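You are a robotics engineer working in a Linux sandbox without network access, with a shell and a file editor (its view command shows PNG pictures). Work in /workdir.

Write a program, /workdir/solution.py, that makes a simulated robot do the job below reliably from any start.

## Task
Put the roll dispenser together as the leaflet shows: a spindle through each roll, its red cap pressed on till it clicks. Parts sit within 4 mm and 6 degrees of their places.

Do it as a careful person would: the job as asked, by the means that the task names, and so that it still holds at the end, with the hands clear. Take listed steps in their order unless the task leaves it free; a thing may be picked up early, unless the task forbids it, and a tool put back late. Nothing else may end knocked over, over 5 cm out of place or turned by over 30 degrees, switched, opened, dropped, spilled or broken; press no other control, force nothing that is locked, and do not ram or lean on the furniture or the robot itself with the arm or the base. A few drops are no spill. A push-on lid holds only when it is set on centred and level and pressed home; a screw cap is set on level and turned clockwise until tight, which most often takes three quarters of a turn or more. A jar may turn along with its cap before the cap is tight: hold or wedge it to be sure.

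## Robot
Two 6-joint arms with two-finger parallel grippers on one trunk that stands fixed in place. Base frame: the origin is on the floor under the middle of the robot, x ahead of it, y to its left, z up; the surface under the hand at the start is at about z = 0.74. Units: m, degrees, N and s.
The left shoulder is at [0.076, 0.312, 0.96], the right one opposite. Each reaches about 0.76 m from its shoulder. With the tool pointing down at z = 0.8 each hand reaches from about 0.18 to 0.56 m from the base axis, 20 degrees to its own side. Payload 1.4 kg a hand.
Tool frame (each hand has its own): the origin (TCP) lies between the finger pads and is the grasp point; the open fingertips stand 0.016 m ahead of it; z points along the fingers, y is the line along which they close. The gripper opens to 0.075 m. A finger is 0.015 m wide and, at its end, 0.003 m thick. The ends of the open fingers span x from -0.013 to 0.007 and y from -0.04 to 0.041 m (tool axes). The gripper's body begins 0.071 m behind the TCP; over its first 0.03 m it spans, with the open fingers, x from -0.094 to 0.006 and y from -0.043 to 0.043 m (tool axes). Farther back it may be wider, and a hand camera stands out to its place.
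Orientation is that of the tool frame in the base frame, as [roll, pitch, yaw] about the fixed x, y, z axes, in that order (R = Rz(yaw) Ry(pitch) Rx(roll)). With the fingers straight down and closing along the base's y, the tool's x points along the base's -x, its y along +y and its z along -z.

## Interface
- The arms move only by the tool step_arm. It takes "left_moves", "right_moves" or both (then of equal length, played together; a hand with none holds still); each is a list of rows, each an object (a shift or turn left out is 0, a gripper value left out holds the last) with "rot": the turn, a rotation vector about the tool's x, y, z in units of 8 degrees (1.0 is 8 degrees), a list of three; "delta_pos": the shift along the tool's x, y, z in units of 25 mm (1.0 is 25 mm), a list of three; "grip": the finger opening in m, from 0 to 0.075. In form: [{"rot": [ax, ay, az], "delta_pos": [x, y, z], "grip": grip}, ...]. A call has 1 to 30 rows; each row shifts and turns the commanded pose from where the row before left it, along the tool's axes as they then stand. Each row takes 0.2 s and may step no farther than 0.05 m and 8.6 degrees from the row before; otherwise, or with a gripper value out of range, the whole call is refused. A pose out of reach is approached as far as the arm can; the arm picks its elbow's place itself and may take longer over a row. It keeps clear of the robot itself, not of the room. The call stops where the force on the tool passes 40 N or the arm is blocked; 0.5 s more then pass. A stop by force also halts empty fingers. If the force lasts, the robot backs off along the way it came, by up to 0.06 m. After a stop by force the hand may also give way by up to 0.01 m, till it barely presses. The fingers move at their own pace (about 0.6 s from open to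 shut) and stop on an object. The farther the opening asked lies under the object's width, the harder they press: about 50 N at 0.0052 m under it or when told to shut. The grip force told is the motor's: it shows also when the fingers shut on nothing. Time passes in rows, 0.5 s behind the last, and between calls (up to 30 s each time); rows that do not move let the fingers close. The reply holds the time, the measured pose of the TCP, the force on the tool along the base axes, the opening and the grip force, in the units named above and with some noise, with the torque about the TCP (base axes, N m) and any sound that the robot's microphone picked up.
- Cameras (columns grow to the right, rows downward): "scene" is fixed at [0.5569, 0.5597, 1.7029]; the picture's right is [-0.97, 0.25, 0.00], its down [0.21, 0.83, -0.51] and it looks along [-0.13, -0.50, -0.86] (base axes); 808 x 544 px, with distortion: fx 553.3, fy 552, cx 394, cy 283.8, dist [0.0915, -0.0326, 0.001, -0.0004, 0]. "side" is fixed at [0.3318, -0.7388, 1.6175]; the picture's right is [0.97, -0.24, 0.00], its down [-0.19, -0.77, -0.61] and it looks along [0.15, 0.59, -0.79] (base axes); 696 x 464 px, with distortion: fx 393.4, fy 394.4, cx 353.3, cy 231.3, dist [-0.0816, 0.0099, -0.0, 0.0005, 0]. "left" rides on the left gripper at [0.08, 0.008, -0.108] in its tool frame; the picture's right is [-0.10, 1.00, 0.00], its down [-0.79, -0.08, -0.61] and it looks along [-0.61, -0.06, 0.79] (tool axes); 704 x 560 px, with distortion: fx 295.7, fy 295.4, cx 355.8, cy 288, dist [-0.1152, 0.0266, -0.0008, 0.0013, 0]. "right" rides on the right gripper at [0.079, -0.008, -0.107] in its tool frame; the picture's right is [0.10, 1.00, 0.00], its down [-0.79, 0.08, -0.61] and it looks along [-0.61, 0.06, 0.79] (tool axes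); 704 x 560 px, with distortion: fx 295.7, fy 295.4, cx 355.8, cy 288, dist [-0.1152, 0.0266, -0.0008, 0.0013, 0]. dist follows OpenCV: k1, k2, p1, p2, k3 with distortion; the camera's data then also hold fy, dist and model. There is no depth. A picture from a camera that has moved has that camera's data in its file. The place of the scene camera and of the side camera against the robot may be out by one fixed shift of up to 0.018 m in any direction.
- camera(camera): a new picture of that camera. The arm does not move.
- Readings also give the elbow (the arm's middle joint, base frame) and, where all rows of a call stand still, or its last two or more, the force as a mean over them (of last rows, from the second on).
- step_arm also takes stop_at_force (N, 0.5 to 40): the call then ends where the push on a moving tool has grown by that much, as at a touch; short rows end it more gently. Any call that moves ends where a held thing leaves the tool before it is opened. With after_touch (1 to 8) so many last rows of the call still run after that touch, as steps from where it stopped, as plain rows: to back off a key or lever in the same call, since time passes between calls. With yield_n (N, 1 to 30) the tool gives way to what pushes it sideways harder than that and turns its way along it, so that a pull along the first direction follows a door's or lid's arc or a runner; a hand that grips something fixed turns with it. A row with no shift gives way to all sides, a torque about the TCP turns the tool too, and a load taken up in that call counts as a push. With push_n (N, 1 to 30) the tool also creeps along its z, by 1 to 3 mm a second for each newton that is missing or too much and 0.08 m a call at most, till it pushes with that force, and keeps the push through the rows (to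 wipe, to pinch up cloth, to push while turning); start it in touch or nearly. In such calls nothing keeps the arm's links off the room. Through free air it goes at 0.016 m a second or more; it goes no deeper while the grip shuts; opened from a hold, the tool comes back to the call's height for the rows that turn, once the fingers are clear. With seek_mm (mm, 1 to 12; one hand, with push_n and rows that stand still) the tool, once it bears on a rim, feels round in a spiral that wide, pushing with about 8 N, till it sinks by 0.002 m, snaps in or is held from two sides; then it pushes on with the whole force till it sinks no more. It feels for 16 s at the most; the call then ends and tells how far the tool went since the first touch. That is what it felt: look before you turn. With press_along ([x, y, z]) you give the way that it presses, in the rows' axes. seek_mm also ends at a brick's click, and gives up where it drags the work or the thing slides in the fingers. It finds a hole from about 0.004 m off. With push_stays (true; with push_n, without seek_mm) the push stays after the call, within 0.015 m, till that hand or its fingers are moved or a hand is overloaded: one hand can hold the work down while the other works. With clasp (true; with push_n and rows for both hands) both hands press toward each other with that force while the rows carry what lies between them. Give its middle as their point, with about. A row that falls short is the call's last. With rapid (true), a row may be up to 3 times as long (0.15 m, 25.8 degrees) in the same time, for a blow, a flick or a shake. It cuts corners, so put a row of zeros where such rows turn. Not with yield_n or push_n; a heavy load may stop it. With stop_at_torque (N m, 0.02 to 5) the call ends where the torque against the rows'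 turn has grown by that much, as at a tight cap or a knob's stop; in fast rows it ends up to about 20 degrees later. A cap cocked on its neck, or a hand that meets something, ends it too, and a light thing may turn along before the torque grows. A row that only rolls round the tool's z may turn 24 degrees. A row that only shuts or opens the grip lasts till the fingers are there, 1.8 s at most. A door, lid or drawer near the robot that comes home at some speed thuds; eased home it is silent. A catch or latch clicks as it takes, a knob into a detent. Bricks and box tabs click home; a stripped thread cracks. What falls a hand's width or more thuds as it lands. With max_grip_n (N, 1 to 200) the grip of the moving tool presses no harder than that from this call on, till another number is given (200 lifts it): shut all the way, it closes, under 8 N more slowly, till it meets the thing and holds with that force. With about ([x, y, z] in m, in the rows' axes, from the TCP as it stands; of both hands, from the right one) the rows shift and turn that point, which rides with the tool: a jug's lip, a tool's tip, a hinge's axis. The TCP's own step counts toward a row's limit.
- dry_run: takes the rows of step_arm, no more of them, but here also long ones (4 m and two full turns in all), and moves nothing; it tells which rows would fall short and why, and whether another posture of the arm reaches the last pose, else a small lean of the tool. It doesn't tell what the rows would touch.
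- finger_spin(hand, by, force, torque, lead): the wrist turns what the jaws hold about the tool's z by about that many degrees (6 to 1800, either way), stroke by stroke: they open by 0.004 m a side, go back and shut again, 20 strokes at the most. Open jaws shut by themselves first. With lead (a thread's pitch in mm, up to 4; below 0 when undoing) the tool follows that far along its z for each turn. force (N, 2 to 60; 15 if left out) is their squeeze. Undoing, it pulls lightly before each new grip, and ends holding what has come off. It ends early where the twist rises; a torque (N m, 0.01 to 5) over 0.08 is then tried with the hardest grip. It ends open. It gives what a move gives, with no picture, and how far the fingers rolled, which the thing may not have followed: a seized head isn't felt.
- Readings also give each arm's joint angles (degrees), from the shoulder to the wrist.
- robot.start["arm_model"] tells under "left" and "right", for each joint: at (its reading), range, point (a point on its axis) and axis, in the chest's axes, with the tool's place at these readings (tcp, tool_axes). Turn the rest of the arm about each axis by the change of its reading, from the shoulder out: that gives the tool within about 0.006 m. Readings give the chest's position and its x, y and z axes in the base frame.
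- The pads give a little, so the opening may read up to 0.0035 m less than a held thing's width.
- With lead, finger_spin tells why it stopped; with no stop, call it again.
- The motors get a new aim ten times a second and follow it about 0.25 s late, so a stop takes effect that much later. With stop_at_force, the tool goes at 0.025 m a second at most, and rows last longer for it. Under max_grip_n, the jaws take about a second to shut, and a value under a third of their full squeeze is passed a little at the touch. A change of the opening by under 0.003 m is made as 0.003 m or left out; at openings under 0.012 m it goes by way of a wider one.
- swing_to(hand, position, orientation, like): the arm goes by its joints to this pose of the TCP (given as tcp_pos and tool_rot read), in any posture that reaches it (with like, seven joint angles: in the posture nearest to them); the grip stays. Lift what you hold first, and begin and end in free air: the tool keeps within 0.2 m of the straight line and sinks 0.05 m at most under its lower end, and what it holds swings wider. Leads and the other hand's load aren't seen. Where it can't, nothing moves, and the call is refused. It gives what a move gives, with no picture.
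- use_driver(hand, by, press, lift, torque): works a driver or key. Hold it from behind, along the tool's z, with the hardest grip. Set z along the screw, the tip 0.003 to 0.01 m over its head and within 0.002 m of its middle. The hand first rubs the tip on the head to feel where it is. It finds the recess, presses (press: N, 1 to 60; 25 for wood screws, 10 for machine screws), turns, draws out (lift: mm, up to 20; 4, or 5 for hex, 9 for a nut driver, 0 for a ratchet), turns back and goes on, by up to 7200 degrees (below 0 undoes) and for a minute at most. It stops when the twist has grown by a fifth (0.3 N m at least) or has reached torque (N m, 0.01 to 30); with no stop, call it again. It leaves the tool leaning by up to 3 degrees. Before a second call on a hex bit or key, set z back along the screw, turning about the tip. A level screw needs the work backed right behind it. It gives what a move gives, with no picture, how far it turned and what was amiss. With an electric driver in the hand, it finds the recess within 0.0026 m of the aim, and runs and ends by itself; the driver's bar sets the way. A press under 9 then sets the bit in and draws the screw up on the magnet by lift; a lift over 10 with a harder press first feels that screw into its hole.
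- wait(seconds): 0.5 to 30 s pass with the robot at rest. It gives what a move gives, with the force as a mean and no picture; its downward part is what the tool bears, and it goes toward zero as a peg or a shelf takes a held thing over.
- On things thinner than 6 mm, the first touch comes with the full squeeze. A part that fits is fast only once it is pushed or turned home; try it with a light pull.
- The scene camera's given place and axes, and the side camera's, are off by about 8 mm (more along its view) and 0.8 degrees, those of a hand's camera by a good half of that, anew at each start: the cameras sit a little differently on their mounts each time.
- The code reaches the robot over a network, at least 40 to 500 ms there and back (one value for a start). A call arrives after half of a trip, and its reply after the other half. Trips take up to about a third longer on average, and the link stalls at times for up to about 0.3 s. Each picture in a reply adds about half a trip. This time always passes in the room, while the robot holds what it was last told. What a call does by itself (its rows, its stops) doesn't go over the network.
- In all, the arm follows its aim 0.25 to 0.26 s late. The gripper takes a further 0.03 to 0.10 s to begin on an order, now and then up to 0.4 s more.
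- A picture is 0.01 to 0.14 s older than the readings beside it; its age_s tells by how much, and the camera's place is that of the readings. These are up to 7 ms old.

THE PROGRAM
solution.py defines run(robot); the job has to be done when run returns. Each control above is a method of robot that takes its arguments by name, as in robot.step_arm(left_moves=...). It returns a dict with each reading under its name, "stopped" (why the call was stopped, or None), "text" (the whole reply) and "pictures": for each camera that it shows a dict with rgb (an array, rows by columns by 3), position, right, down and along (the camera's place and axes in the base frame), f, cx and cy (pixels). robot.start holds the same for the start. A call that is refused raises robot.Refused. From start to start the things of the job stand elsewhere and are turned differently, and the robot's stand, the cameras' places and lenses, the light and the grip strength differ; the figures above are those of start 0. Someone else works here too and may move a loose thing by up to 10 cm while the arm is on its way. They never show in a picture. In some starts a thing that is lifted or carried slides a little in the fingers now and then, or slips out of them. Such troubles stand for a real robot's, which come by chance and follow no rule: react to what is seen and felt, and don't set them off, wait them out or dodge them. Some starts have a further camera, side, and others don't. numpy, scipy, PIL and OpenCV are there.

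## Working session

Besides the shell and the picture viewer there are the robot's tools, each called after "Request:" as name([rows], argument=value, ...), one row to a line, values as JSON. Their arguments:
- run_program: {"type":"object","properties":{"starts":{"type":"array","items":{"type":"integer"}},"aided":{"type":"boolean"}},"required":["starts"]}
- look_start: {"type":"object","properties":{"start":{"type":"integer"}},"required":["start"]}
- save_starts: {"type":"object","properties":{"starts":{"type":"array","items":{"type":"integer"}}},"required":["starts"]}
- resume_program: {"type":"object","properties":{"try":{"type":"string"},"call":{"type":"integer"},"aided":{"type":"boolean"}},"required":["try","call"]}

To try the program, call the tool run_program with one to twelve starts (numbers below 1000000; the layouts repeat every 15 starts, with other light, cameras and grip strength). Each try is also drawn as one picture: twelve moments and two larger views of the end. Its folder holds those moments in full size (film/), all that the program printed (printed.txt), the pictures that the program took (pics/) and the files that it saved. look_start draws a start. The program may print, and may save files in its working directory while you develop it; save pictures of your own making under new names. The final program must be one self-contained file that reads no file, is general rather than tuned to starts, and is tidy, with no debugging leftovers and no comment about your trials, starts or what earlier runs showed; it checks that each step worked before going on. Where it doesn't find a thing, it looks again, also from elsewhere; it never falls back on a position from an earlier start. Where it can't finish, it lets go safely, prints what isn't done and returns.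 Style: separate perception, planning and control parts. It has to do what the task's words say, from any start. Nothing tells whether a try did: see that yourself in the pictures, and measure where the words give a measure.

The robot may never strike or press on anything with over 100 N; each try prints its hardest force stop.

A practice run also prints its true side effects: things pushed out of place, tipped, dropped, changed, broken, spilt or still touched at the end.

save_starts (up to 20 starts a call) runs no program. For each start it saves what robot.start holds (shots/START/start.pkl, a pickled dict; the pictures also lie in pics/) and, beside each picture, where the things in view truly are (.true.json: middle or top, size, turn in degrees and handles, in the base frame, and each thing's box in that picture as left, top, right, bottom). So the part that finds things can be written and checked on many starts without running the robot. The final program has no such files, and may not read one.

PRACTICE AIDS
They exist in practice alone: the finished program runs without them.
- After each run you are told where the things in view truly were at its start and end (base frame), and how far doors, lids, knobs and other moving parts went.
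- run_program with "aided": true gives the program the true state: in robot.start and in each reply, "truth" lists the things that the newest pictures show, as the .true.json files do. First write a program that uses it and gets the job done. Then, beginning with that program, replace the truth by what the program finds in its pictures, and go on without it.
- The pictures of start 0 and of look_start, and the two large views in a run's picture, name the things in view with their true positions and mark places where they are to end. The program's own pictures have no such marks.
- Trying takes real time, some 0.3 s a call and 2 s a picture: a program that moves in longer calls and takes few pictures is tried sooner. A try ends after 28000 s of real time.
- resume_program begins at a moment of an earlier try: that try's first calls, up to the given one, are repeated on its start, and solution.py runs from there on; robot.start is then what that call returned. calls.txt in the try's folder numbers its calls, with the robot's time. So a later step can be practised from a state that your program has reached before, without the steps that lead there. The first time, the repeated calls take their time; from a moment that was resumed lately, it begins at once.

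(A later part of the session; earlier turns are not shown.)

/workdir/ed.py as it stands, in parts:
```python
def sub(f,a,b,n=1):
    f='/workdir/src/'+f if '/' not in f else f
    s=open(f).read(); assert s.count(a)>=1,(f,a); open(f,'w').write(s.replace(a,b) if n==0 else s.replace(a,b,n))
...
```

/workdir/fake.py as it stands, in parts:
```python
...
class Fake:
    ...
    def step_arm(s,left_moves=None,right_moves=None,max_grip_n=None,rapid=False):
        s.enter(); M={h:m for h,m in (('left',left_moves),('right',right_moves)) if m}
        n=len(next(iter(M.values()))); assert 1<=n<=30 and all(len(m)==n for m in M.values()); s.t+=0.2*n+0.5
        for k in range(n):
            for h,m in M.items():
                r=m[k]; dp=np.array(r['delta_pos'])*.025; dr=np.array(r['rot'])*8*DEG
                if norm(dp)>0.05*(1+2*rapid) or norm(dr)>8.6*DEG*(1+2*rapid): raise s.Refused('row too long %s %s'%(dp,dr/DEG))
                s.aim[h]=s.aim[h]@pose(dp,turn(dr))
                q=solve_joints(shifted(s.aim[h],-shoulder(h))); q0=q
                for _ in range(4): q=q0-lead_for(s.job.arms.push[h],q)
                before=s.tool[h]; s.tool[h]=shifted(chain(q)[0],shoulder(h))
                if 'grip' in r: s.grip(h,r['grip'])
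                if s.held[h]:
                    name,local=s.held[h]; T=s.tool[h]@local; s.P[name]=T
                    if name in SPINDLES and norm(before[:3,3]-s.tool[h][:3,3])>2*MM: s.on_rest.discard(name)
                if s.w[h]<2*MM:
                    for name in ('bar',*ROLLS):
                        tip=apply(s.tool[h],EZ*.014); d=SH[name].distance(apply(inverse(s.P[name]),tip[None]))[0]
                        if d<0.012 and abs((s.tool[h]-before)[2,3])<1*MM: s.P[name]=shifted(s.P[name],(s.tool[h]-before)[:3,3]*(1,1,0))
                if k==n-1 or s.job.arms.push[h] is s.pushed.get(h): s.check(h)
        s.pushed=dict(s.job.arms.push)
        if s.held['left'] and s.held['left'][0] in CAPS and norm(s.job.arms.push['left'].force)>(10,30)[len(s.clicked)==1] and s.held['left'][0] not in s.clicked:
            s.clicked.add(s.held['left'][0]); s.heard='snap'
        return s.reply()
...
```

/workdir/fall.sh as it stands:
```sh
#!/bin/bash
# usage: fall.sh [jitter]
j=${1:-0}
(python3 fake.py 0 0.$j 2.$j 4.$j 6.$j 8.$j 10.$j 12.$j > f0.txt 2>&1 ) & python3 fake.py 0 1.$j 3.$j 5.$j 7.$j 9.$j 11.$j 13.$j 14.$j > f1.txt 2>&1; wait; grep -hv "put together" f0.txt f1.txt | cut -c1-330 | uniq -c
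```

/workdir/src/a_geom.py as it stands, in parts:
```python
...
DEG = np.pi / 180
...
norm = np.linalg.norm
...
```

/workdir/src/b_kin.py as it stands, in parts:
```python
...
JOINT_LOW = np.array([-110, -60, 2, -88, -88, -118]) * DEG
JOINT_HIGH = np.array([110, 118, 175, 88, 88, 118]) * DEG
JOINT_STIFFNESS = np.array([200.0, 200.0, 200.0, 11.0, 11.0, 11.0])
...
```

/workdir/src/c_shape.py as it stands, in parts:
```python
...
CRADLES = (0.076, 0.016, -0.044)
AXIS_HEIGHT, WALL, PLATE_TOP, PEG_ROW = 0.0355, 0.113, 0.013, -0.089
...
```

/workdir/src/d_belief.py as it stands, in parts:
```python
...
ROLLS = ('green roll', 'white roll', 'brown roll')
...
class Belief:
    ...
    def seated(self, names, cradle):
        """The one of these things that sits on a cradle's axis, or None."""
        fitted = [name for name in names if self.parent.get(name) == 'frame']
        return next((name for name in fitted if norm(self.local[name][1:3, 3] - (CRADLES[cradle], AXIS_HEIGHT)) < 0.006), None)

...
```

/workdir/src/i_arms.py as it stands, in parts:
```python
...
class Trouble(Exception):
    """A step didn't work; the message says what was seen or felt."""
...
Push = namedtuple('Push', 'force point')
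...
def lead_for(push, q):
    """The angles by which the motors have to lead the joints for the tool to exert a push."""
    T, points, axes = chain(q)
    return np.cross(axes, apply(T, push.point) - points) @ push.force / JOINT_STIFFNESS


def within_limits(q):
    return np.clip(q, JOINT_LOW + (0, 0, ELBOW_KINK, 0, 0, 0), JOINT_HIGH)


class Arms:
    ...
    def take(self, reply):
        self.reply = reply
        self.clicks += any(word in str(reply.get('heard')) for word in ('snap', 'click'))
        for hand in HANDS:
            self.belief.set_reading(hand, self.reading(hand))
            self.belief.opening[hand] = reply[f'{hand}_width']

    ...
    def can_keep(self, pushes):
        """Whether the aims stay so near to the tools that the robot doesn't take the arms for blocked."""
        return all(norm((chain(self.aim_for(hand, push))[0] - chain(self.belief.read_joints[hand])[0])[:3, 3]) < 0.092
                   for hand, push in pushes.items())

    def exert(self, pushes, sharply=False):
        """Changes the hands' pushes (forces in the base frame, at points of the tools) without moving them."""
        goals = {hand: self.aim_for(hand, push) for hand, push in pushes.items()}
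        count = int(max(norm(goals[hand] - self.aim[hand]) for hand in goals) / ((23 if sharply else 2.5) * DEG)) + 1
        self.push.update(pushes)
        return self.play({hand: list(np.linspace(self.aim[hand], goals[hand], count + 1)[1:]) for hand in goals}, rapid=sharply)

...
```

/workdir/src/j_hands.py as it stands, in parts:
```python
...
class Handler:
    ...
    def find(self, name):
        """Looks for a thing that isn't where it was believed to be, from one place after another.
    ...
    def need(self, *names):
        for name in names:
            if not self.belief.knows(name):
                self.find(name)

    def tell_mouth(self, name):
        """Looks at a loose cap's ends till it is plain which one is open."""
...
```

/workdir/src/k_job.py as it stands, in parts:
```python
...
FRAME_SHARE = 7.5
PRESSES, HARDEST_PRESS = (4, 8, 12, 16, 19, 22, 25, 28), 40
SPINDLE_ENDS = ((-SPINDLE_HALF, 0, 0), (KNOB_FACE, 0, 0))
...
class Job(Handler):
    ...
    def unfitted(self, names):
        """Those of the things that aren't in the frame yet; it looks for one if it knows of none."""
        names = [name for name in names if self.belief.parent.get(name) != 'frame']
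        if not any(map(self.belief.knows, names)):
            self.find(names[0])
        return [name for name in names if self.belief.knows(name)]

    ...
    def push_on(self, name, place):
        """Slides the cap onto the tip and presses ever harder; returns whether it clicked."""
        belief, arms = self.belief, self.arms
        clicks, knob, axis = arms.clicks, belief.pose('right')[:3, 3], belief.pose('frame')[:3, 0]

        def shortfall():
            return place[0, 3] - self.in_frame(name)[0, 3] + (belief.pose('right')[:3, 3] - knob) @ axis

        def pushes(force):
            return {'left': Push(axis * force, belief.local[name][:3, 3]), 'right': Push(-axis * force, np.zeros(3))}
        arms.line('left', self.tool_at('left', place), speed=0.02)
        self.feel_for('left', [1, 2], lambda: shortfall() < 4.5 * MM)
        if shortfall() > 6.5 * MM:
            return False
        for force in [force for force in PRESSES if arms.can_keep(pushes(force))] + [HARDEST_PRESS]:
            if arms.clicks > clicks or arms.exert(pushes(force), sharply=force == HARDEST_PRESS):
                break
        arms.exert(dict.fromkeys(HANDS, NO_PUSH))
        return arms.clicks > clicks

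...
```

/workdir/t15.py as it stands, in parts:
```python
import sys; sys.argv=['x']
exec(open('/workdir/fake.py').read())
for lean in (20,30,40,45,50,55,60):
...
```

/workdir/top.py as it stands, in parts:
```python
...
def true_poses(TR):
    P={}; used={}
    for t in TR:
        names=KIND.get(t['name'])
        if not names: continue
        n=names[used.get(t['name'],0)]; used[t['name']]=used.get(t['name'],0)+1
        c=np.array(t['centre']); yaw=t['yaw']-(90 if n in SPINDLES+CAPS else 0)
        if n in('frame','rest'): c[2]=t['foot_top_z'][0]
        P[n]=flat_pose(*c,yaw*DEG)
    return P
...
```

```bash
cd /workdir && cat > t43.py <<'EOF'
from dev import *
rec=sorted(eval(open('recA.txt').read())+eval(open('recB.txt').read()))
for layout,ql,qr,cap,axis in rec:
    out=[]
    for h,q,sign,point in(('left',ql,1,cap),('right',qr,-1,(0,0,0))):
        q=np.array(q); best=0
        for f in range(2,42,2):
            a=q+lead_for(Push(np.array(axis)*sign*f,np.array(point)),q)
            if np.abs(a-within_limits(a)).max()<2*DEG: best=f
        if best<40: out.append((h,best,(q/DEG).round(),((a-q)/DEG).round()))
    if out: print(layout,*out)
print(JOINT_STIFFNESS, JOINT_LOW/DEG, JOINT_HIGH/DEG)
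EOF
python3 t43.py; cat src/g_plan.py
```

```text
1 ('left', 30, array([ 26.,  64.,  55.,  64., -11.,  46.]), array([ -4.,   1.,   2.,  34., -24.,  -0.]))
1 ('left', 30, array([29., 57., 68., 63., -7., 42.]), array([ -4.,   2.,   3.,  36., -23.,   0.]))
8 ('left', 34, array([23., 67., 46., 61., -2., 49.]), array([ -5.,   1.,   2.,  34., -27.,   0.]))
8 ('left', 34, array([26., 59., 61., 58.,  1., 46.]), array([ -4.,   1.,   3.,  36., -26.,   0.]))
8 ('left', 24, array([34., 60., 63., 65., -6., 37.]), array([ -3.,   2.,   3.,  39., -20.,   0.]))
10 ('left', 32, array([32., 60., 63., 64., -8., 51.]), array([ -4.,   1.,   2.,  31., -27.,   0.]))
[200. 200. 200.  11.  11.  11.] [-110.  -60.    2.  -88.  -88. -118.] [110. 118. 175.  88.  88. 118.]
# ======================================================================================
# Planning: clearance and ways through the air
# ======================================================================================
FAR = 0.03
HAND_BALLS = ((-0.044, 0, -0.08), (0.06, 0, -0.11))


@functools.lru_cache(maxsize=None)
def hand_skin():
    """Points on the shut hand, the way that each goes as it opens, and the margin that each keeps."""
    shape = gripper_shape(20)
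    fine, coarse = shape.skin(5 * MM), shape.skin(16 * MM)
    points = np.vstack([fine[fine[:, 2] > -0.025], coarse[coarse[:, 2] <= -0.025]])
    points = np.vstack([points[shape.distance(points) > -1 * MM], WRIST_IN_TOOL])
    way = np.outer(np.sign(points[:, 1]) * (points[:, 2] > -0.06), EY / 2)
    return points - 0.02 * way, way, np.r_[0.007 * ramp(-points[:-1, 2], 0.0, 0.07), 0.055]


@functools.lru_cache(maxsize=None)
def thing_skin(shape):
    return shape.skin(0.016 if min(shape.high - shape.low) > 0.05 else 0.01)


class Space:
    """The table, the known things and the other arm at each of the given postures, as obstacles for one hand."""

    def __init__(self, belief, hand, skip=(), postures=()):
        self.belief, self.hand, other = belief, hand, OTHER[hand]
        solids = [(belief.shapes[name], belief.pose(name), 0.015 if name == 'leaflet' else 0.0)
                  for name in belief.known() if name not in skip and belief.parent[name] != hand]
        solids.append((mount_shape(), np.eye(4), 0.0))
        solids += [(belief.gripper(other), belief.tool_at(other, q), 0.008) for q in postures]
        self.arm = np.reshape([belief.balls(other, q) for q in postures], (-1, 3))
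        self.hands = np.reshape([apply(belief.tool_at(other, q), HAND_BALLS) for q in postures], (-1, 3))
        self.solids = [(shape, inverse(T), margin) for shape, T, margin in solids]
        boxes = np.array([apply(T, lattice(*zip(s.low - margin, s.high + margin))) for s, T, margin in solids])
        self.lows, self.highs = boxes.min(1), boxes.max(1)

    def gaps(self, poses, points, margins=0.0, table=1.0, far=FAR):
        """For each pose, how far its points stay from everything (far at most); table scales the height."""
        poses = np.reshape(poses, (-1, 4, 4))
        world = poses[:, :3, :3] @ points.T + poses[:, :3, 3:]
        margins = np.broadcast_to(margins, len(points))
        gaps = np.minimum((world[:, 2] - TABLE - margins).min(1) * table, far)
        low, high = world - margins - far, world + margins + far
        overlap = (low.min((0, 2)) < self.highs) & (high.max((0, 2)) > self.lows)
        for k in np.flatnonzero(overlap.all(1)):
            shape, back, margin = self.solids[k]
            near = ((low < self.highs[k, :, None]) & (high > self.lows[k, :, None])).all(1) & (gaps[:, None] > 0)
            which, point = np.nonzero(near)
            if len(which):
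                np.minimum.at(gaps, which, shape.distance(apply(back, world[which, :, point])) - margins[point] - margin)
        for centre in self.arm:
            if norm(np.clip(centre, low.min((0, 2)), high.max((0, 2))) - centre) < ARM_RADIUS:
                gaps = np.minimum(gaps, (norm(world - centre[:, None], axis=1) - margins).min(1) - ARM_RADIUS - 0.01)
        return gaps

    def hand_gaps(self, tools, opening, table=1.0, far=FAR):
        points, way, margins = hand_skin()
        return self.gaps(tools, points + opening * way, margins, table, far)

    def moving_gaps(self, joints, opening):
        """The same at these joint angles, for the hand, what it holds, and its arm against the other one."""
        belief, load = self.belief, self.belief.load(self.hand)
        tools = np.array([belief.tool_at(self.hand, q) for q in joints])
        gaps = self.hand_gaps(tools, opening)
        if load:
            gaps = np.minimum(gaps, self.gaps(tools @ belief.local[load], thing_skin(belief.shapes[load])))
        arms = np.array([belief.balls(self.hand, q) for q in joints])
        apart = norm(arms[:, :, None] - np.vstack([self.arm, self.hands]), axis=3).min((1, 2), initial=1.0)
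        return np.minimum(gaps, apart - 2 * ARM_RADIUS - 0.01)


def joint_line(a, b, step=4 * DEG):
    return np.linspace(a, b, int(np.abs((b - a) * (1.3, 1.3, 1, 1, 1, 0.7)).max() / step) + 2)[1:]


def plan_way(belief, hand, goal, opening):
    """Joint angles to go through toward the goal, over the things; None if there is no clear way."""
    space, start = Space(belief, hand, postures=[belief.joints(OTHER[hand])]), belief.joints(hand)

    def raised(q, angle):
        q = q + np.array([0, -1.2, 0.2, 1, 0, 0]) * angle * DEG
        q[3] = min(q[3], JOINT_HIGH[3] - 3 * DEG + belief.local[f'joints {hand}'][3])
        return q
    ends, best = space.moving_gaps([start, goal], opening), (-np.inf, None)
    if ends[1] < min(ends[0], 0):
        return None
    for up, down in sorted(itertools.product((0, 6, 14, 26), repeat=2), key=sum):
        corners = [start] + [raised(q, angle) for q, angle in ((start, up), (goal, down)) if angle] + [goal]
        way = np.vstack([joint_line(a, b) for a, b in zip(corners, corners[1:])])
        steps = np.arange(len(way))
        needed = np.minimum(np.minimum(ends[0] + 2 * MM * steps, ends[1] + 2 * MM * steps[::-1]) - 3 * MM, 0.025)
        found = space.moving_gaps(way, opening)
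        if (found >= needed).all():
            return corners[1:]
        if (found >= np.minimum(needed, 0.008)).all() and (found - needed).min() > best[0]:
            best = (found - needed).min(), corners[1:]
    return best[1]


def plan_view(belief, hands, targets, rays, distances, postures=()):
    """A hand and a pose of its tool from which its camera sees the targets, the first along one of the rays."""
    rolls = np.array([turn(EZ * roll * DEG) for roll in range(0, 360, 20)])
    aims = np.array([facing(unit((u, v, 1))).T for u, v in ((0, -0.5), (0, -0.25), (0.5, -0.45), (-0.5, -0.45))])
    turns = (np.array([facing(ray) for ray in rays])[:, None, None] @ rolls[:, None] @ aims).reshape(len(rays), -1, 3, 3)
    cameras = np.tile(np.eye(4), (len(distances), *turns.shape[:2], 1, 1))
    cameras[..., :3, :3] = turns
    cameras[..., :3, 3] = targets[0] - np.multiply.outer(distances, rays)[:, :, None]
    cameras = cameras.reshape(-1, 4, 4)
    points = (targets - cameras[:, None, :3, 3]) @ cameras[:, :3, :3]
    u, v = np.abs(points[..., 0] / points[..., 2]), points[..., 1] / points[..., 2]
    hidden = (points[..., 2] < 0.05) | (u > 1.05) | (v < -0.9) | (v > np.maximum(u - 0.5, -0.2))
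    entries = []
    for hand in hands:
        tools = cameras @ inverse(belief.local[f'camera {hand}'])
        q, room = belief.joints_for(hand, tools)
        costs = 6 * hidden.mean(1) + 2 * ramp(room, 12 * DEG, 2 * DEG) + 0.5 * norm(q - belief.joints(hand), axis=1)
        space = Space(belief, hand, postures=postures)
        for k in [k for k in np.argsort(costs) if room[k] > 2 * DEG][:150]:
            if space.moving_gaps([q[k]], OPEN)[0] > 0.025:
                entries.append((costs[k], hand, tools[k]))
                break
    return min(entries, key=lambda entry: entry[0])[1:] if entries else None


def facing(ray):
    """A rotation that turns z into the ray."""
    side = unit(np.cross(ray, EX if abs(ray[0]) < 0.8 else EY))
    return np.c_[side, np.cross(ray, side), ray]


def downward(azimuths, tilts):
    """Rays that slant down by these tilts from the vertical, toward these azimuths."""
    return np.array([turn(EZ * azimuth) @ turn(EY * -tilt * DEG) @ -EZ for azimuth in azimuths for tilt in tilts])


# ======================================================================================
# Planning: grasps
# ======================================================================================
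def grasp_pose(along, pitch, flip, depth):
    """The tool in the frame of a long thing that it takes from above; the pitch leans it toward +x."""
    R = turn(EY * pitch) @ turn(EZ * np.pi * flip) @ TOOL_DOWN
    return pose(EX * along - R[:, 2] * depth, R)


def backed(tool, distance):
    """The tool drawn back along its fingers."""
    return tool @ pose(EZ * -distance)


HOVER = 0.065
# One end of a transfer: its choices, each a row of poses of the thing (the first is where the fingers
# close or open), what each choice costs, the fingers' opening, and what may be touched.
Station = namedtuple('Station', 'places costs opening skip')
Grasps = namedtuple('Grasps', 'poses costs')
Choice = namedtuple('Choice', 'cost hand grasp picks')


def tools_at(station, grasps):
    """Tool poses by grasp, choice and step; the last two steps lead away along the fingers."""
    tools = station.places @ np.reshape(grasps, (-1, 1, 1, 4, 4))
    return np.concatenate([tools, backed(tools[:, :, :1], 0.03), backed(tools[:, :, :1], HOVER)], 2)


def reach_costs(belief, hand, tools, leeway):
    room = belief.joints_for(hand, tools)[1].min(-1) + leeway * 2.5 * DEG
    return np.where(room > 2 * DEG, 2 * ramp(room, 10 * DEG, 2 * DEG) ** 2, np.inf)


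def cheapest(space, station, tools, costs, limit, leeway):
    """The cost and number of the station's best choice, with its clearance counted in."""
    best, order = (np.inf, None), np.argsort(costs)
    for batch in np.split(order, range(6, len(order), 6)):
        batch = batch[costs[batch] < min(limit, best[0] - 0.5)]
        if not len(batch):
            break
        gaps = space.hand_gaps(tools[batch, 0], station.opening, 2.5, 0.008) + leeway * 2 * MM
        for k, gap in sorted(zip(batch, gaps), key=lambda entry: costs[entry[0]] + narrowness(entry[1])):
            if costs[k] + narrowness(gap) < min(limit, best[0]):
                gap = min(gap, space.hand_gaps(tools[k, 1:], station.opening, 2.5, 0.008).min() + leeway * 2 * MM)
                best = min(best, (costs[k] + narrowness(gap), k), key=lambda entry: entry[0])
    return best


def narrowness(gap):
    return 3 * ramp(gap, 6.5 * MM, 1.5 * MM) ** 2 if gap > 1.5 * MM else np.inf


def choose_grasp(belief, hands, grasps, stations, leeway=False, enough=8):
    """The hand, the grasp and the choice at each station that cost the least together, or None.

    With leeway, the margins that a first plan keeps may be used up.
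    """
    entries, best = [], Choice(np.inf, None, None, None)
    tools = [tools_at(station, grasps.poses) for station in stations]
    for hand in hands:
        costs = [station.costs + reach_costs(belief, hand, T, leeway) for station, T in zip(stations, tools)]
        spaces = [Space(belief, hand, station.skip) for station in stations]
        bounds = grasps.costs + sum(c.min(1) for c in costs)
        entries += [(bounds[g], g, hand, costs, spaces) for g in np.flatnonzero(np.isfinite(bounds))]
    for total, g, hand, costs, spaces in sorted(entries, key=lambda entry: entry[0])[:80]:
        enough -= best.hand is not None
        if total >= best.cost - 0.1 or enough < 0:
            break
        picks = []
        for station, T, c, space in zip(stations, tools, costs, spaces):
            if total < best.cost:
                total -= c[g].min()
                cost, k = cheapest(space, station, T[g], c[g], best.cost - total, leeway)
                total, picks = total + cost, picks + [k]
        if total < best.cost:
            best = Choice(total, hand, grasps.poses[g], picks)
    return best if best.hand else None


def one_grasp(grasp):
    return Grasps(grasp[None], np.zeros(1))


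def keep_grasp(belief, hand, grasp, stations):
    return choose_grasp(belief, [hand], one_grasp(grasp), stations, leeway=True)


def grasps_of(alongs, pitches, depth, along_unit=30):
    """All grasps at these places (mm) and pitches (degrees); those in the middle and upright cost least."""
    table = lattice(alongs, pitches, (0, 1))
    poses = np.array([grasp_pose(along * MM, pitch * DEG, flip, depth) for along, pitch, flip in table])
    return Grasps(poses, (table[:, 0] / along_unit) ** 2 + (table[:, 1] / 30) ** 2)


def usual_grasps(grasps):
    """The cheapest grasp of each orientation."""
    poses = grasps.poses[np.argsort(grasps.costs)]
    return poses[np.sort(np.unique(poses[:, :3, :3].round(3) + 0.0, axis=0, return_index=True)[1])]


def round_station(rows, costs, opening, skip, most_lean, lifts=(0,)):
    """Any of these rows of poses, with the hand leaning sideways by up to so many degrees, if need be a little high."""
    table = lattice(range(len(rows)), np.linspace(-1, 1, 2 * (most_lean // 6) + 1) * most_lean, lifts)
    places = [shifted(np.array(rows[int(k)]) @ spun(EX * lean * DEG), EZ * lift * MM) for k, lean, lift in table]
    costs = np.array(costs)[table[:, 0].astype(int)] + 2 * (table[:, 1] / max(most_lean, 1)) ** 2 + (table[:, 2] / 4) ** 2
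    return Station(np.array(places), costs, opening, skip)


def upright_grasp(local):
    """The tool as seen from the round thing in it, rolled about the thing's axis till it stands above."""
    grasp = inverse(local)
    return spun(EX * -np.arctan2(grasp[1, 2], -grasp[2, 2])) @ grasp
```

```bash
cd /workdir && cat src/h_work.py
```

```text
# ======================================================================================
# Planning: how each part is held, and where it goes
# ======================================================================================
SPINDLE_STOP, SPINDLE_HOME, SPINDLE_START, CAP_HOME, CAP_START = 0.002, 0.004, 0.258, -0.127, -0.152
BAR_SEAT = pose((0, PEG_ROW, PLATE_TOP + 0.011))
ABOVE = 0.05
Hold = namedtuple('Hold', 'width opening force')
HOLDS = {'frame': Hold(0.008, 0.03, 200), 'bar': Hold(0.02, 0.036, 200),
         **dict.fromkeys(ROLLS, Hold(0.044, 0.058, 20)), **dict.fromkeys(SPINDLES + CAPS, Hold(0.027, 0.044, 200))}


def end_grasps(side, table):
    """Grasps of a knob or cap in which the fingers point toward the frame but stay off its wall."""
    poses = [grasp_pose(side * along * MM, side * pitch * DEG, flip, 0.006) for along, pitch, flip, _ in table]
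    return Grasps(np.array(poses), np.array(table)[:, 3])


def wall_grasps():
    """The frame is drawn by the tooth of a wall that is nearest to its middle."""
    grasps = grasps_of([0], range(-30, 31, 10), 0.0)
    teeth = [pose((side * 0.109, -0.008, 0.04), turn(EZ * np.pi / 2)) for side in (1, -1)]
    return Grasps(np.vstack([tooth @ grasps.poses for tooth in teeth]), np.tile(grasps.costs, 2))


KNOB_GRASPS = end_grasps(1, [(125.5, 25, 0, 0), (130, 33, 1, 0.3), (124.5, 16, 0, 0.2), (128, 40, 1, 0.6),
                             (124, 6, 0, 0.5), (124.5, -5, 0, 0.9), (126.5, 33, 0, 1)])
CAP_GRASPS = end_grasps(-1, [(2, 33, 1, 0), (6, 33, 0, 0.3), (1.5, 22, 1, 0.3), (4, 40, 0, 0.6),
                             (1.5, 10, 1, 0.7), (1.5, -2, 1, 1.2), (2.5, 42, 1, 1.3)])
# The hands and grasps that fit a part, and the wider choice of grasps that serves to shift it.
FITTING = {'frame': (HANDS, wall_grasps()), 'bar': (HANDS, grasps_of((-25, 0, 25), range(-27, 28, 9), 0.012)),
           **dict.fromkeys(ROLLS, (HANDS, grasps_of(range(-30, 31, 15), range(-36, 37, 9), 0.008))),
           **dict.fromkeys(SPINDLES, (['right'], KNOB_GRASPS)), **dict.fromkeys(CAPS, (['left'], CAP_GRASPS))}
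SHIFTING = {'bar': grasps_of(range(-80, 81, 20), range(-45, 46, 9), 0.009, 40),
            **dict.fromkeys(ROLLS, grasps_of(range(-80, 81, 20), range(-45, 46, 9), 0.008)),
            **dict.fromkeys(SPINDLES, grasps_of([123], range(-36, 37, 9), 0.006, 200)),
            **dict.fromkeys(CAPS, grasps_of([0], range(-45, 46, 9), 0.006))}


def on_axis(cradle, x=0.0, up=0.0):
    """A pose on a cradle's axis, in the frame's own axes."""
    return pose((x, CRADLES[cradle], AXIS_HEIGHT + up))


def spindle_pose(cradle, x, knob_up, tip_up):
    """The same for a spindle whose two ends ride so much above the axis."""
    slope = (knob_up - tip_up) / (KNOB_FACE + SPINDLE_HALF)
    return on_axis(cradle, x, tip_up + slope * SPINDLE_HALF) @ spun(EY * -slope)


def with_tip_moved(spindle, shift):
    """A spindle's pose, swung about its knob."""
    knob = apply(spindle, EX * KNOB_FACE)
    return pose(knob) @ spun(np.cross(shift, EX) / (KNOB_FACE + SPINDLE_HALF)) @ pose(-knob) @ spindle


def pick_station(belief, name):
    """Where a thing lies now; the bar can be taken a little askew, as the jaws then square it."""
    most_lean = 0 if name == 'frame' else 18 if name == 'bar' else 42
    opening = 0.053 if name in ROLLS and belief.parent[name] == 'frame' else HOLDS[name].opening
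    lifts = (0,) if most_lean == 0 else (0, 3, 6, 9) if name in ROLLS else (0, 3, 6) if name == 'bar' else (0, 2, 4)
    return round_station([[levelled(belief.pose(name))]], [0], opening, (), most_lean, lifts)


def seat_station(belief, name, seat):
    """A roll or the bar is lowered onto its seat in the frame, either way round."""
    places = [belief.pose('frame') @ seat @ way_round for way_round in BOTH_WAYS]
    opening, most_lean = (0.026, 0) if name == 'bar' else (0.053, 42)
    return round_station([[T, shifted(T, EZ * ABOVE)] for T in places], [0, 0], opening, (name,), most_lean)


# A spindle's way, from home back to where it sets out: its x, and how far its tip rides above the axis.
# The tip enters the near slot high, sinks to its bottom to meet the roll's core, and rises for the far slot.
LANE_STOPS = np.array([(4, 0.5), (13, 4), (22, 5.5), (41, 5.5), (110, 3), (170, 1), (213, -1),
                       (227, -2), (239, -2.5), (239, 8.5), (258, 8.5)]) * MM
Lane = namedtuple('Lane', 'home past_far_slot in_far_slot before_far_slot deep midway entered at_core sunk in_slot start raised')


def lane_station(belief, name, cradle):
    """The poses of that way; the knob rides high where it has to."""
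    frame, rows, costs = belief.pose('frame'), [], []
    space = Space(belief, 'right', (name, 'frame', *ROLLS))
    for rise in (0, 1, 2):
        knob_ups = np.interp(LANE_STOPS[:, 0], (0.01, 0.04, 0.16), (0.001, 0.002 + 0.002 * rise, 0.002 + 0.007 * rise))
        row = [frame @ spindle_pose(cradle, x, knob_up, tip_up) for (x, tip_up), knob_up in zip(LANE_STOPS, knob_ups)]
        rows.append(row + [shifted(row[-1], EZ * 0.035)])
        costs.append(0.3 * rise + narrowness(space.gaps(row, thing_skin(belief.shapes[name])).min()))
    return round_station(rows, costs, 0.042, (name,), 30)


def cap_station(belief, name, cradle):
    places = [belief.pose('frame') @ on_axis(cradle, x, up) for x, up in ((CAP_HOME, 0), (CAP_START, 0), (CAP_START, 0.03))]
    return round_station([places], [0], 0.042, (name, belief.seated(SPINDLES, cradle)), 30)


def plan_hook(belief, name):
    """A hand, and the two poses between which its shut fingers draw a long thing nearer."""
    bar, radius = levelled(belief.pose(name)), belief.shapes[name].high[1] / MM
    bar = bar if bar[:2, 1] @ (bar[:2, 3] - shoulder('left' if bar[1, 3] > 0 else 'right')[:2]) > 0 else bar @ HALF_TURN
    table = lattice((-70, 0, 70), radius + np.arange(8, 33, 4), (-6, -2, 2, 5), range(20, 56, 5), (0, 15, 165, 180, 195, 345))
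    poses = [pose(np.array([x, y, z]) * MM) @ pose(R=turn(EX * lean * DEG) @ turn(EZ * spin * DEG) @ TOOL_DOWN)
             @ pose(EZ * -0.016) for x, y, z, lean, spin in table]
    clear = Space(belief, 'right').hand_gaps(bar @ poses, 0.0, far=0.008) > 2 * MM
    grasps = Grasps(np.array(poses)[clear], (table[:, 1] / 20 + table[:, 2] / 4 + table[:, 3] / 30)[clear])
    row = [bar @ pose(EY * -way) for way in (0, 0.04, 0.075)]
    choice = choose_grasp(belief, HANDS, grasps, [Station(np.array([row]), np.zeros(1), 0.0, (name,))])
    return choice and (choice.hand, row[0] @ choice.grasp, row[-1] @ choice.grasp)


# ======================================================================================
# Planning: room to work in
# ======================================================================================
# Areas in the frame's own axes (middle, half size): under the frame, at the spindles' way in,
# along all of their lane, and where the caps are pressed on.
FOOTPRINT = (0.0, 0.0), (0.113, 0.104)
GATE = (0.143, 0.016), (0.03, 0.088)
LANE = (0.265, 0.016), (0.152, 0.088)
CAP_SIDE = (-0.185, 0.016), (0.075, 0.088)
LEANS = (-22, -11, 0, 11, 22)
Slide = namedtuple('Slide', 'cost way in_the_way')


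def outside(areas, sites, points):
    """How far points stay outside the areas of a frame at one site or at many."""
    local = (points[..., :2] - sites[..., None, :2, 3]) @ sites[..., :2, :2]
    return np.min([(np.abs(local - middle) - half).max(-1) for middle, half in areas], 0)


def inside_table(belief, points):
    low, high = belief.table_top
    return np.minimum(points[..., :2] - low, high - points[..., :2]).min(-1)


def ground_plan(belief, names):
    points = np.vstack([apply(belief.pose(name), thing_skin(belief.shapes[name])) for name in names] + [np.zeros((1, 3))])
    points = points[points[:, 2] < TABLE + 0.12]
    return points[np.unique(np.round(points[:, :2] / 0.012), axis=0, return_index=True)[1]]


def lying_about(belief, names):
    return [name for name in names if belief.knows(name) and belief.parent[name] is None]


def fixtures(belief):
    """What stays where it is: the leaflet, the rest and the spindles on it."""
    return lying_about(belief, ('leaflet', 'rest')) + belief.children('rest')


def frame_gaps(belief, sites, names):
    """How far the things stay from a frame at each of the sites."""
    return outside([FOOTPRINT], sites, ground_plan(belief, names)).min(-1)


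def edge_gaps(belief, sites):
    """How far its corners stay inside the table's edge and in front of the robot's platform."""
    corners = np.swapaxes(sites[..., :3, :3] @ lattice((-0.113, 0.113), (-0.104, 0.104), [0]).T + sites[..., :3, 3:], -1, -2)
    return np.minimum(inside_table(belief, corners) + 0.025, corners[..., 0] - 0.165).min(-1)


def in_lanes(belief, sites, name):
    """Whether a thing lies where the spindles or the caps come in."""
    return (outside([LANE, CAP_SIDE], sites, ground_plan(belief, [name])).min(-1) < 0.015) & (name not in ROLLS)


def loose_things(belief):
    return lying_about(belief, (*ROLLS, *SPINDLES, *CAPS, 'bar'))


def rooms_along(belief, hands, rows, grasps, leans=LEANS):
    """The joints' least room along rows of poses, for each hand and grasp, at the lean that suits it best."""
    tools = np.array([[spun(EX * lean * DEG) @ grasp for grasp in grasps] for lean in leans])
    slant = 18 * DEG * (1 + tools[:, :, 2, 2])
    return np.concatenate([(belief.joints_for(hand, rows[..., None, None, :, :] @ tools)[1].min(-3) - slant).max(-2)
                           for hand in hands], -1)


def fitting_rooms(belief, name, sites):
    """The same for fitting a part: by site of the frame, by cradle that it may go to, and by hand and grasp."""
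    if name in SPINDLES + CAPS:
        xs = (CAP_HOME, CAP_START) if name in CAPS else (SPINDLE_HOME, 0.09, 0.18, SPINDLE_START)
        rows = [[on_axis(cradle, x, 0.01) for x in xs] for cradle in (0, 2)]
    else:
        seat = BAR_SEAT if name == 'bar' else on_axis(ROLLS.index(name))
        rows = [[seat, shifted(seat, EZ * HOVER)]]
    hands, grasps = FITTING[name]
    return rooms_along(belief, hands, sites[:, None, None] @ rows, usual_grasps(grasps), LEANS if name in SPINDLES + CAPS else [0])


def work_costs(belief, sites):
    """How near to their limits the joints come at each site of the frame, and how many parts need two grasps."""
    rooms, costs = [], np.zeros(len(sites))
    for names in (SPINDLES, CAPS, ['bar'], ROLLS[:1]):
        hands, grasps = FITTING[names[0]]
        fits = fitting_rooms(belief, names[0], sites)
        rooms.append(fits.max(2).min(1))
        for name in filter(belief.knows, names):
            picks = rooms_along(belief, hands, belief.pose(name)[None], usual_grasps(grasps))
            costs += 0.8 * ramp(np.minimum(fits, picks).max(2), 7 * DEG, 0).mean(1)
    room = np.min(rooms, 0)
    return np.where(room > DEG, costs + 4 * ramp(room, 14 * DEG, DEG) ** 2, np.inf)


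def site_costs(belief, sites):
    """What speaks against doing the job at each site: the table's edge, fixtures, and the arms' reach."""
    fixed = ground_plan(belief, fixtures(belief))
    gap, gate, lane = (outside(areas, sites, fixed).min(1) for areas in ([FOOTPRINT], [GATE, CAP_SIDE], [LANE]))
    gap = np.minimum(gap, edge_gaps(belief, sites))
    costs = 3 * ramp(gap, 0.045, 0.015) ** 2 + 3 * ramp(gate, 0.05, 0.0) ** 2 + ramp(lane, 0.025, 0.0)
    costs[(gap < 0.015) | (gate < 0)] = np.inf
    for batch in np.array_split(np.flatnonzero(np.isfinite(costs)), 10):
        costs[batch] += work_costs(belief, sites[batch])
    return costs + 0.3 * sum(in_lanes(belief, sites, name) for name in loose_things(belief))


def plan_slide(belief, site):
    """The best way to slide the frame to a site, round a corner if need be, and what has to be shifted first."""
    start = belief.pose('frame')
    short = wrap(heading(site) - heading(start))
    angles = [short] + [short - np.copysign(2 * np.pi, short)] * bool(abs(short) > 120 * DEG)
    table = lattice(*[np.arange(-3, 4) * 0.035] * 2, (0.05, 0.5, 0.95), angles)
    corners = np.c_[(start[:2, 3] + site[:2, 3]) / 2 + table[:, :2], table[:, 2] * table[:, 3]]
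    ends = np.c_[np.tile(site[:2, 3], (len(table), 1)), table[:, 3]]
    states = np.concatenate([np.linspace(np.r_[start[:2, 3], 0], corners, 11), np.linspace(corners, ends, 11)[1:]])
    ways = flat_pose(states[..., 0], states[..., 1], TABLE, heading(start) + states[..., 2])

    def judged(gaps, least):
        return (gaps < min(gaps[0, 0] - 3 * MM, least)).any(0), 2 * (ramp(gaps, 0.035, 0.01) ** 2).mean(0)
    blocked, costs = judged(np.minimum(frame_gaps(belief, ways, fixtures(belief)), edge_gaps(belief, ways)), 0.014)
    costs += np.where(blocked, np.inf, 1.5 * norm(np.diff(states, axis=0) * (1, 1, 0.1), axis=2).sum(0))
    hits = {}
    for name in loose_things(belief):
        hits[name], tight = judged(frame_gaps(belief, ways, [name]), 0.02)
        costs += np.where(hits[name], 0.7, tight)
    best = np.argmin(costs)
    return Slide(costs[best], ways[:, best], [name for name in hits if hits[name][best]])


def slide_station(slide):
    """All of a slide or, where no one grasp can follow it that far, its first part."""
    rows = [slide.way[np.linspace(last, 0, 21).round().astype(int)] for last in (20, 15, 11, 7)]
    costs = np.array([0, 3, 3.5, 4]) + (0 if np.isfinite(slide.cost) else np.inf)
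    return Station(np.array(rows), costs, HOLDS['frame'].opening, ('frame', *slide.in_the_way))


def choose_site(belief):
    """Where the frame had best stand, so that one hand can work at each of its ends."""
    now = belief.pose('frame')
    x, y, yaw = lattice(range(320, 531, 15), range(-260, 381, 20), range(-120, -59, 6)).T
    sites = np.vstack([[now], flat_pose(x * MM, y * MM, TABLE, yaw * DEG)])
    costs = site_costs(belief, sites)
    guesses = costs + 1.5 * norm(sites[:, :2, 3] - now[:2, 3], axis=1)
    guesses += 0.7 * sum(frame_gaps(belief, sites, [name]) < 0.02 for name in loose_things(belief))
    tried, best = [], (costs[0] - 0.4, now)
    for k in np.argsort(guesses):
        if guesses[k] >= best[0] or len(tried) > 15:
            break
        if all(norm(sites[k, :2, 3] - place) > 0.025 for place in tried):
            tried.append(sites[k, :2, 3])
            slide = plan_slide(belief, sites[k])
            stations = [pick_station(belief, 'frame')._replace(skip=slide.in_the_way), slide_station(slide)]
            if costs[k] + slide.cost < best[0] and choose_grasp(belief, *FITTING['frame'], stations):
                best = costs[k] + slide.cost, sites[k]
    return best[1]


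def free_spots(belief, name, sites):
    """Poses of a thing on the table that are clear of the work at the frame's sites, and their room."""
    shape = belief.shapes[name]
    x, y, yaw = lattice(range(250, 581, 30), range(-600, 601, 30), range(0, 360, 30)).T
    spots = flat_pose(x * MM, y * MM, 0, yaw * DEG) @ stance(name)
    axis = spots[:, None, :3, 3] + spots[:, None, :3, 0] * np.linspace(shape.low[0], shape.high[0], 9)[:, None]
    others = ground_plan(belief, [other for other in belief.known() if other != name and belief.parent[other] not in HANDS])
    gaps = [cKDTree(others[:, :2]).query(axis[..., :2])[0], inside_table(belief, axis) - 0.01, axis[..., 0] - 0.18]
    gaps += [outside([FOOTPRINT], site, axis) - 0.015 for site in sites]
    for area, parts in ((LANE, SPINDLES), (GATE, CAPS), (CAP_SIDE, CAPS)):
        if name not in ROLLS and any(belief.parent.get(part) != 'frame' for part in parts):
            gaps.append(outside([area], sites[-1], axis))
    gap = np.min(gaps, (0, 2)) - shape.high[1]
    return spots[gap > 0.024], gap[gap > 0.024]


def spot_station(belief, name, sites, targets=()):
    """The best free spots to which a thing can be brought, and from which it can go on to the frame.

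    The frame is to stand at the last of the sites; the targets, where known, are the thing's stations there.
    """
    def linked(hands, grasps, elsewhere):
        rooms = [rooms_along(belief, hands, spots[:, None], backed(grasps, way), [0]) for way in (0, HOVER)]
        return np.min(rooms, 0) - 5 * np.maximum(min(elsewhere.max(), 7 * DEG) - elsewhere, 0)
    now, (spots, gap) = belief.pose(name), free_spots(belief, name, sites)
    if belief.parent[name] in HANDS:
        there = linked([belief.parent[name]], upright_grasp(belief.local[name])[None], np.zeros(1))
    else:
        grasps = usual_grasps(SHIFTING[name])
        there = linked(HANDS, grasps, rooms_along(belief, HANDS, levelled(now)[None], grasps))
    hands, grasps = FITTING[name][0], usual_grasps(FITTING[name][1])
    fits = fitting_rooms(belief, name, sites[-1][None])[0].min(0)
    if targets:
        choices = [choose_grasp(belief, [hand], one_grasp(grasp), targets) for hand in hands for grasp in grasps]
        fits = np.array([(8 - choice.cost if choice else -20) * DEG for choice in choices])
    onward = linked(hands, grasps, fits)
    way = norm(spots[:, :2, 3] - now[:2, 3], axis=1)
    costs = 2 * ramp(gap, 0.06, 0.024) ** 2 + 1.5 * way + 3 * (way < 0.06) * (spots[:, :3, 0] @ now[:3, 0] > 0.9)
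    costs += 2 * ramp(onward.max(1), 14 * DEG, 0) ** 2 + 10 * ramp(onward.max(1), 2 * DEG, -30 * DEG)
    order = np.argsort(costs + 12 * ramp(there.max(1), 6 * DEG, -10 * DEG))
    yaws = np.arctan2(spots[order, 1, 0], spots[order, 0, 0]).round(2)
    best = order[sorted({*range(16), *(k for yaw in set(yaws) for k in np.flatnonzero(yaws == yaw)[:2])})]
    tools = spots[best] @ grasps[onward[best].argmax(1) % len(grasps)]
    tight = ramp(Space(belief, hands[0], (name,)).hand_gaps(tools, HOLDS[name].opening, 9), 0.012, 0.002)
    rows = [[spots[k], shifted(spots[k], EZ * ABOVE)] for k in best]
    return round_station(rows, costs[best] + 5 * tight, HOLDS[name].opening, (name,), 0 if name == 'bar' else 18)
```

```bash
cd /workdir && cat > e1.py <<'EOF'
from ed import *
sub('d_belief.py','''        fitted = [name for name in names if self.parent.get(name) == 'frame']
        return next((name for name in fitted if norm(self.local[name][1:3, 3] - (CRADLES[cradle], AXIS_HEIGHT)) < 0.006), None)''',
'''        for name in names:
            if self.parent.get(name) == 'frame':
                if norm(self.local[name][1:3, 3] - (CRADLES[cradle], AXIS_HEIGHT)) < (0.006 if name in ROLLS else 0.025):
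                    return name
        return None''')
sub('i_arms.py','''    def exert(self, pushes, sharply=False):''','''    def have_room(self, pushes):
        """Whether the joints' ranges allow for the leads that the pushes take."""
        aims = np.array([q + lead_for(pushes[hand], q) for hand, q in self.belief.read_joints.items()])
        return np.abs(aims - within_limits(aims)).max() < 3 * DEG

    def exert(self, pushes, sharply=False):''')
sub('k_job.py','PRESSES, HARDEST_PRESS = (4, 8, 12, 16, 19, 22, 25, 28), 40','PRESSES, HARD_PRESSES = (4, 8, 12, 16, 19, 22, 25, 28), (32, 36, 40)')
sub('k_job.py','''        for force in [force for force in PRESSES if arms.can_keep(pushes(force))] + [HARDEST_PRESS]:
            if arms.clicks > clicks or arms.exert(pushes(force), sharply=force == HARDEST_PRESS):''','''        hardest = max((force for force in HARD_PRESSES if arms.have_room(pushes(force))), default=HARD_PRESSES[0])
        for force in [force for force in PRESSES if arms.can_keep(pushes(force))] + [hardest]:
            if arms.clicks > clicks or arms.exert(pushes(force), sharply=force == hardest):''')
sub('k_job.py','''        if not any(map(self.belief.knows, names)):
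            self.find(names[0])''','''        if not names:
            raise Trouble('a part sits in the wrong place on the frame')
        if not any(map(self.belief.knows, names)):
            self.find(names[0])''')
sub('/workdir/fake.py','for _ in range(4): q=q0-lead_for(s.job.arms.push[h],q)','for _ in range(25*bool(norm(s.job.arms.push[h].force))): q=q+0.4*(q0-lead_for(s.job.arms.push[h],q)-q)')
EOF
python3 e1.py && cat build.py && cat top.py | head -30 && python3 build.py x_dev.py && time ./fall.sh
```

```text
import sys,glob
files=sorted(glob.glob('/workdir/src/[a-w]_*.py'))+['/workdir/src/'+a for a in sys.argv[1:]]
open('/workdir/solution.py','w').write('\n\n'.join(open(f).read().strip('\n')+'\n' for f in files))
compile(open('/workdir/solution.py').read(),'solution.py','exec')
exec(open('dev.py').read())
LEAF={}
def true_poses(TR):
    P={}; used={}
    for t in TR:
        names=KIND.get(t['name'])
        if not names: continue
        n=names[used.get(t['name'],0)]; used[t['name']]=used.get(t['name'],0)+1
        c=np.array(t['centre']); yaw=t['yaw']-(90 if n in SPINDLES+CAPS else 0)
        if n in('frame','rest'): c[2]=t['foot_top_z'][0]
        P[n]=flat_pose(*c,yaw*DEG)
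    return P
SH=make_shapes()
COL={'frame':(230,230,230),'rest':(60,120,170),'green roll':(0,170,0),'white roll':(255,255,255),'brown roll':(40,90,160),'bar':(130,130,130),'leaflet':(200,220,220)}
def topview(P,title='',S=420,extra=()):
    im=np.full((int(.85*S),int(1.5*S),3),(120,90,60),np.uint8)
    px=lambda p:np.c_[(0.75-p[:,1])*S,(0.88-p[:,0])*S].astype(np.int32)
    for h in HANDS:
        c=px(shoulder(h)[None])[0].tolist()
        for r in (.48,.6): cv2.circle(im,c,int(r*S),(160,130,100),1)
    items=[(n,SH[n],T) for n,T in sorted(P.items(),key=lambda kv:(kv[0] not in('frame','rest'),kv[0] not in SPINDLES))]+list(extra)
    for n,sh,T in items:
        for k,c in enumerate(sh.corners):
            col=COL.get(n,(0,0,220) if n in CAPS else (170,170,170) if k==0 else (20,20,20))
            h=cv2.convexHull(px(apply(T,c))); cv2.fillConvexPoly(im,h,col); cv2.polylines(im,[h],True,(60,60,60),1)
        if n=='frame': cv2.arrowedLine(im,*px(apply(T,[(0,-.09,0),(.1,-.09,0)])).tolist(),(0,0,255),2)
        if n in CAPS: cv2.line(im,*px(apply(T,[(0,0,0),(.03,0,0)])).tolist(),(0,255,255),1)
    cv2.putText(im,title,(5,20),0,.7,(0,255,255),2)
    return im
if __name__=='__main__':
      1 == 0: t 519 calls 263 pics 51 compute 23 (worst 12.7) real~24 min frame [395.  40.] -84 takes 15 
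      1 == 2: t 489 calls 249 pics 48 compute 18 (worst 10.2) real~23 min frame [365.  40.] -84 takes 14 {('fit_bar', 'bar', 'frame'): -0.9}
      1 == 4: t 546 calls 276 pics 54 compute 21 (worst 9.1) real~26 min frame [ 455. -160.] -96 takes 16 
      1 == 6: t 511 calls 259 pics 51 compute 17 (worst 7.8) real~24 min frame [365. 240.] -72 takes 15 {('fit_bar', 'bar', 'frame'): -0.9}
      1 == 8: t 601 calls 298 pics 59 compute 27 (worst 10.7) real~28 min frame [425. 340.] -108 takes 18 {('fit_cap', 'left', 'spindle 2'): -1.0}
      1 == 10: t 606 calls 298 pics 60 compute 21 (worst 6.6) real~28 min frame [365. 340.] -96 takes 18 
      1 == 12: t 481 calls 249 pics 48 compute 17 (worst 8.2) real~23 min frame [380.  60.] -72 takes 14 
      1 == 1: t 565 calls 283 pics 57 compute 19 (worst 6.9) real~26 min frame [440. 300.] -108 takes 17 
      1 == 3: t 533 calls 269 pics 53 compute 20 (worst 8.1) real~25 min frame [350. 120.] -84 takes 15 {('hook', 'right', 'bar'): -1.2, ('fit_bar', 'bar', 'frame'): -0.9}
      1 == 5: t 547 calls 273 pics 53 compute 30 (worst 17.6) real~26 min frame [ 350. -180.] -78 takes 16 
      1 == 7: t 513 calls 262 pics 51 compute 19 (worst 7.6) real~24 min frame [410. 100.] -66 takes 15 
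      1 == 9: t 503 calls 258 pics 51 compute 18 (worst 7.9) real~24 min frame [380. 100.] -102 takes 15 
      1 == 11: t 577 calls 287 pics 57 compute 27 (worst 12.2) real~27 min frame [ 365. -220.] -114 takes 17 {('shift', 'right', 'table'): -0.2}
      1 == 13: t 475 calls 247 pics 48 compute 16 (worst 7.4) real~23 min frame [425. 100.] -78 takes 14 {('fit_bar', 'bar', 'frame'): -0.1}
      1 == 14: t 608 calls 305 pics 60 compute 25 (worst 10.1) real~28 min frame [ 470. -140.] -96 takes 18 {('fit_bar', 'bar', 'frame'): -0.7}
real	3m29.745s
user	5m58.805s
sys	0m19.268s
```

```bash
cd /workdir && cp -r src old/src_i && python3 build.py x_dev.py
```

```text
(no output)
```

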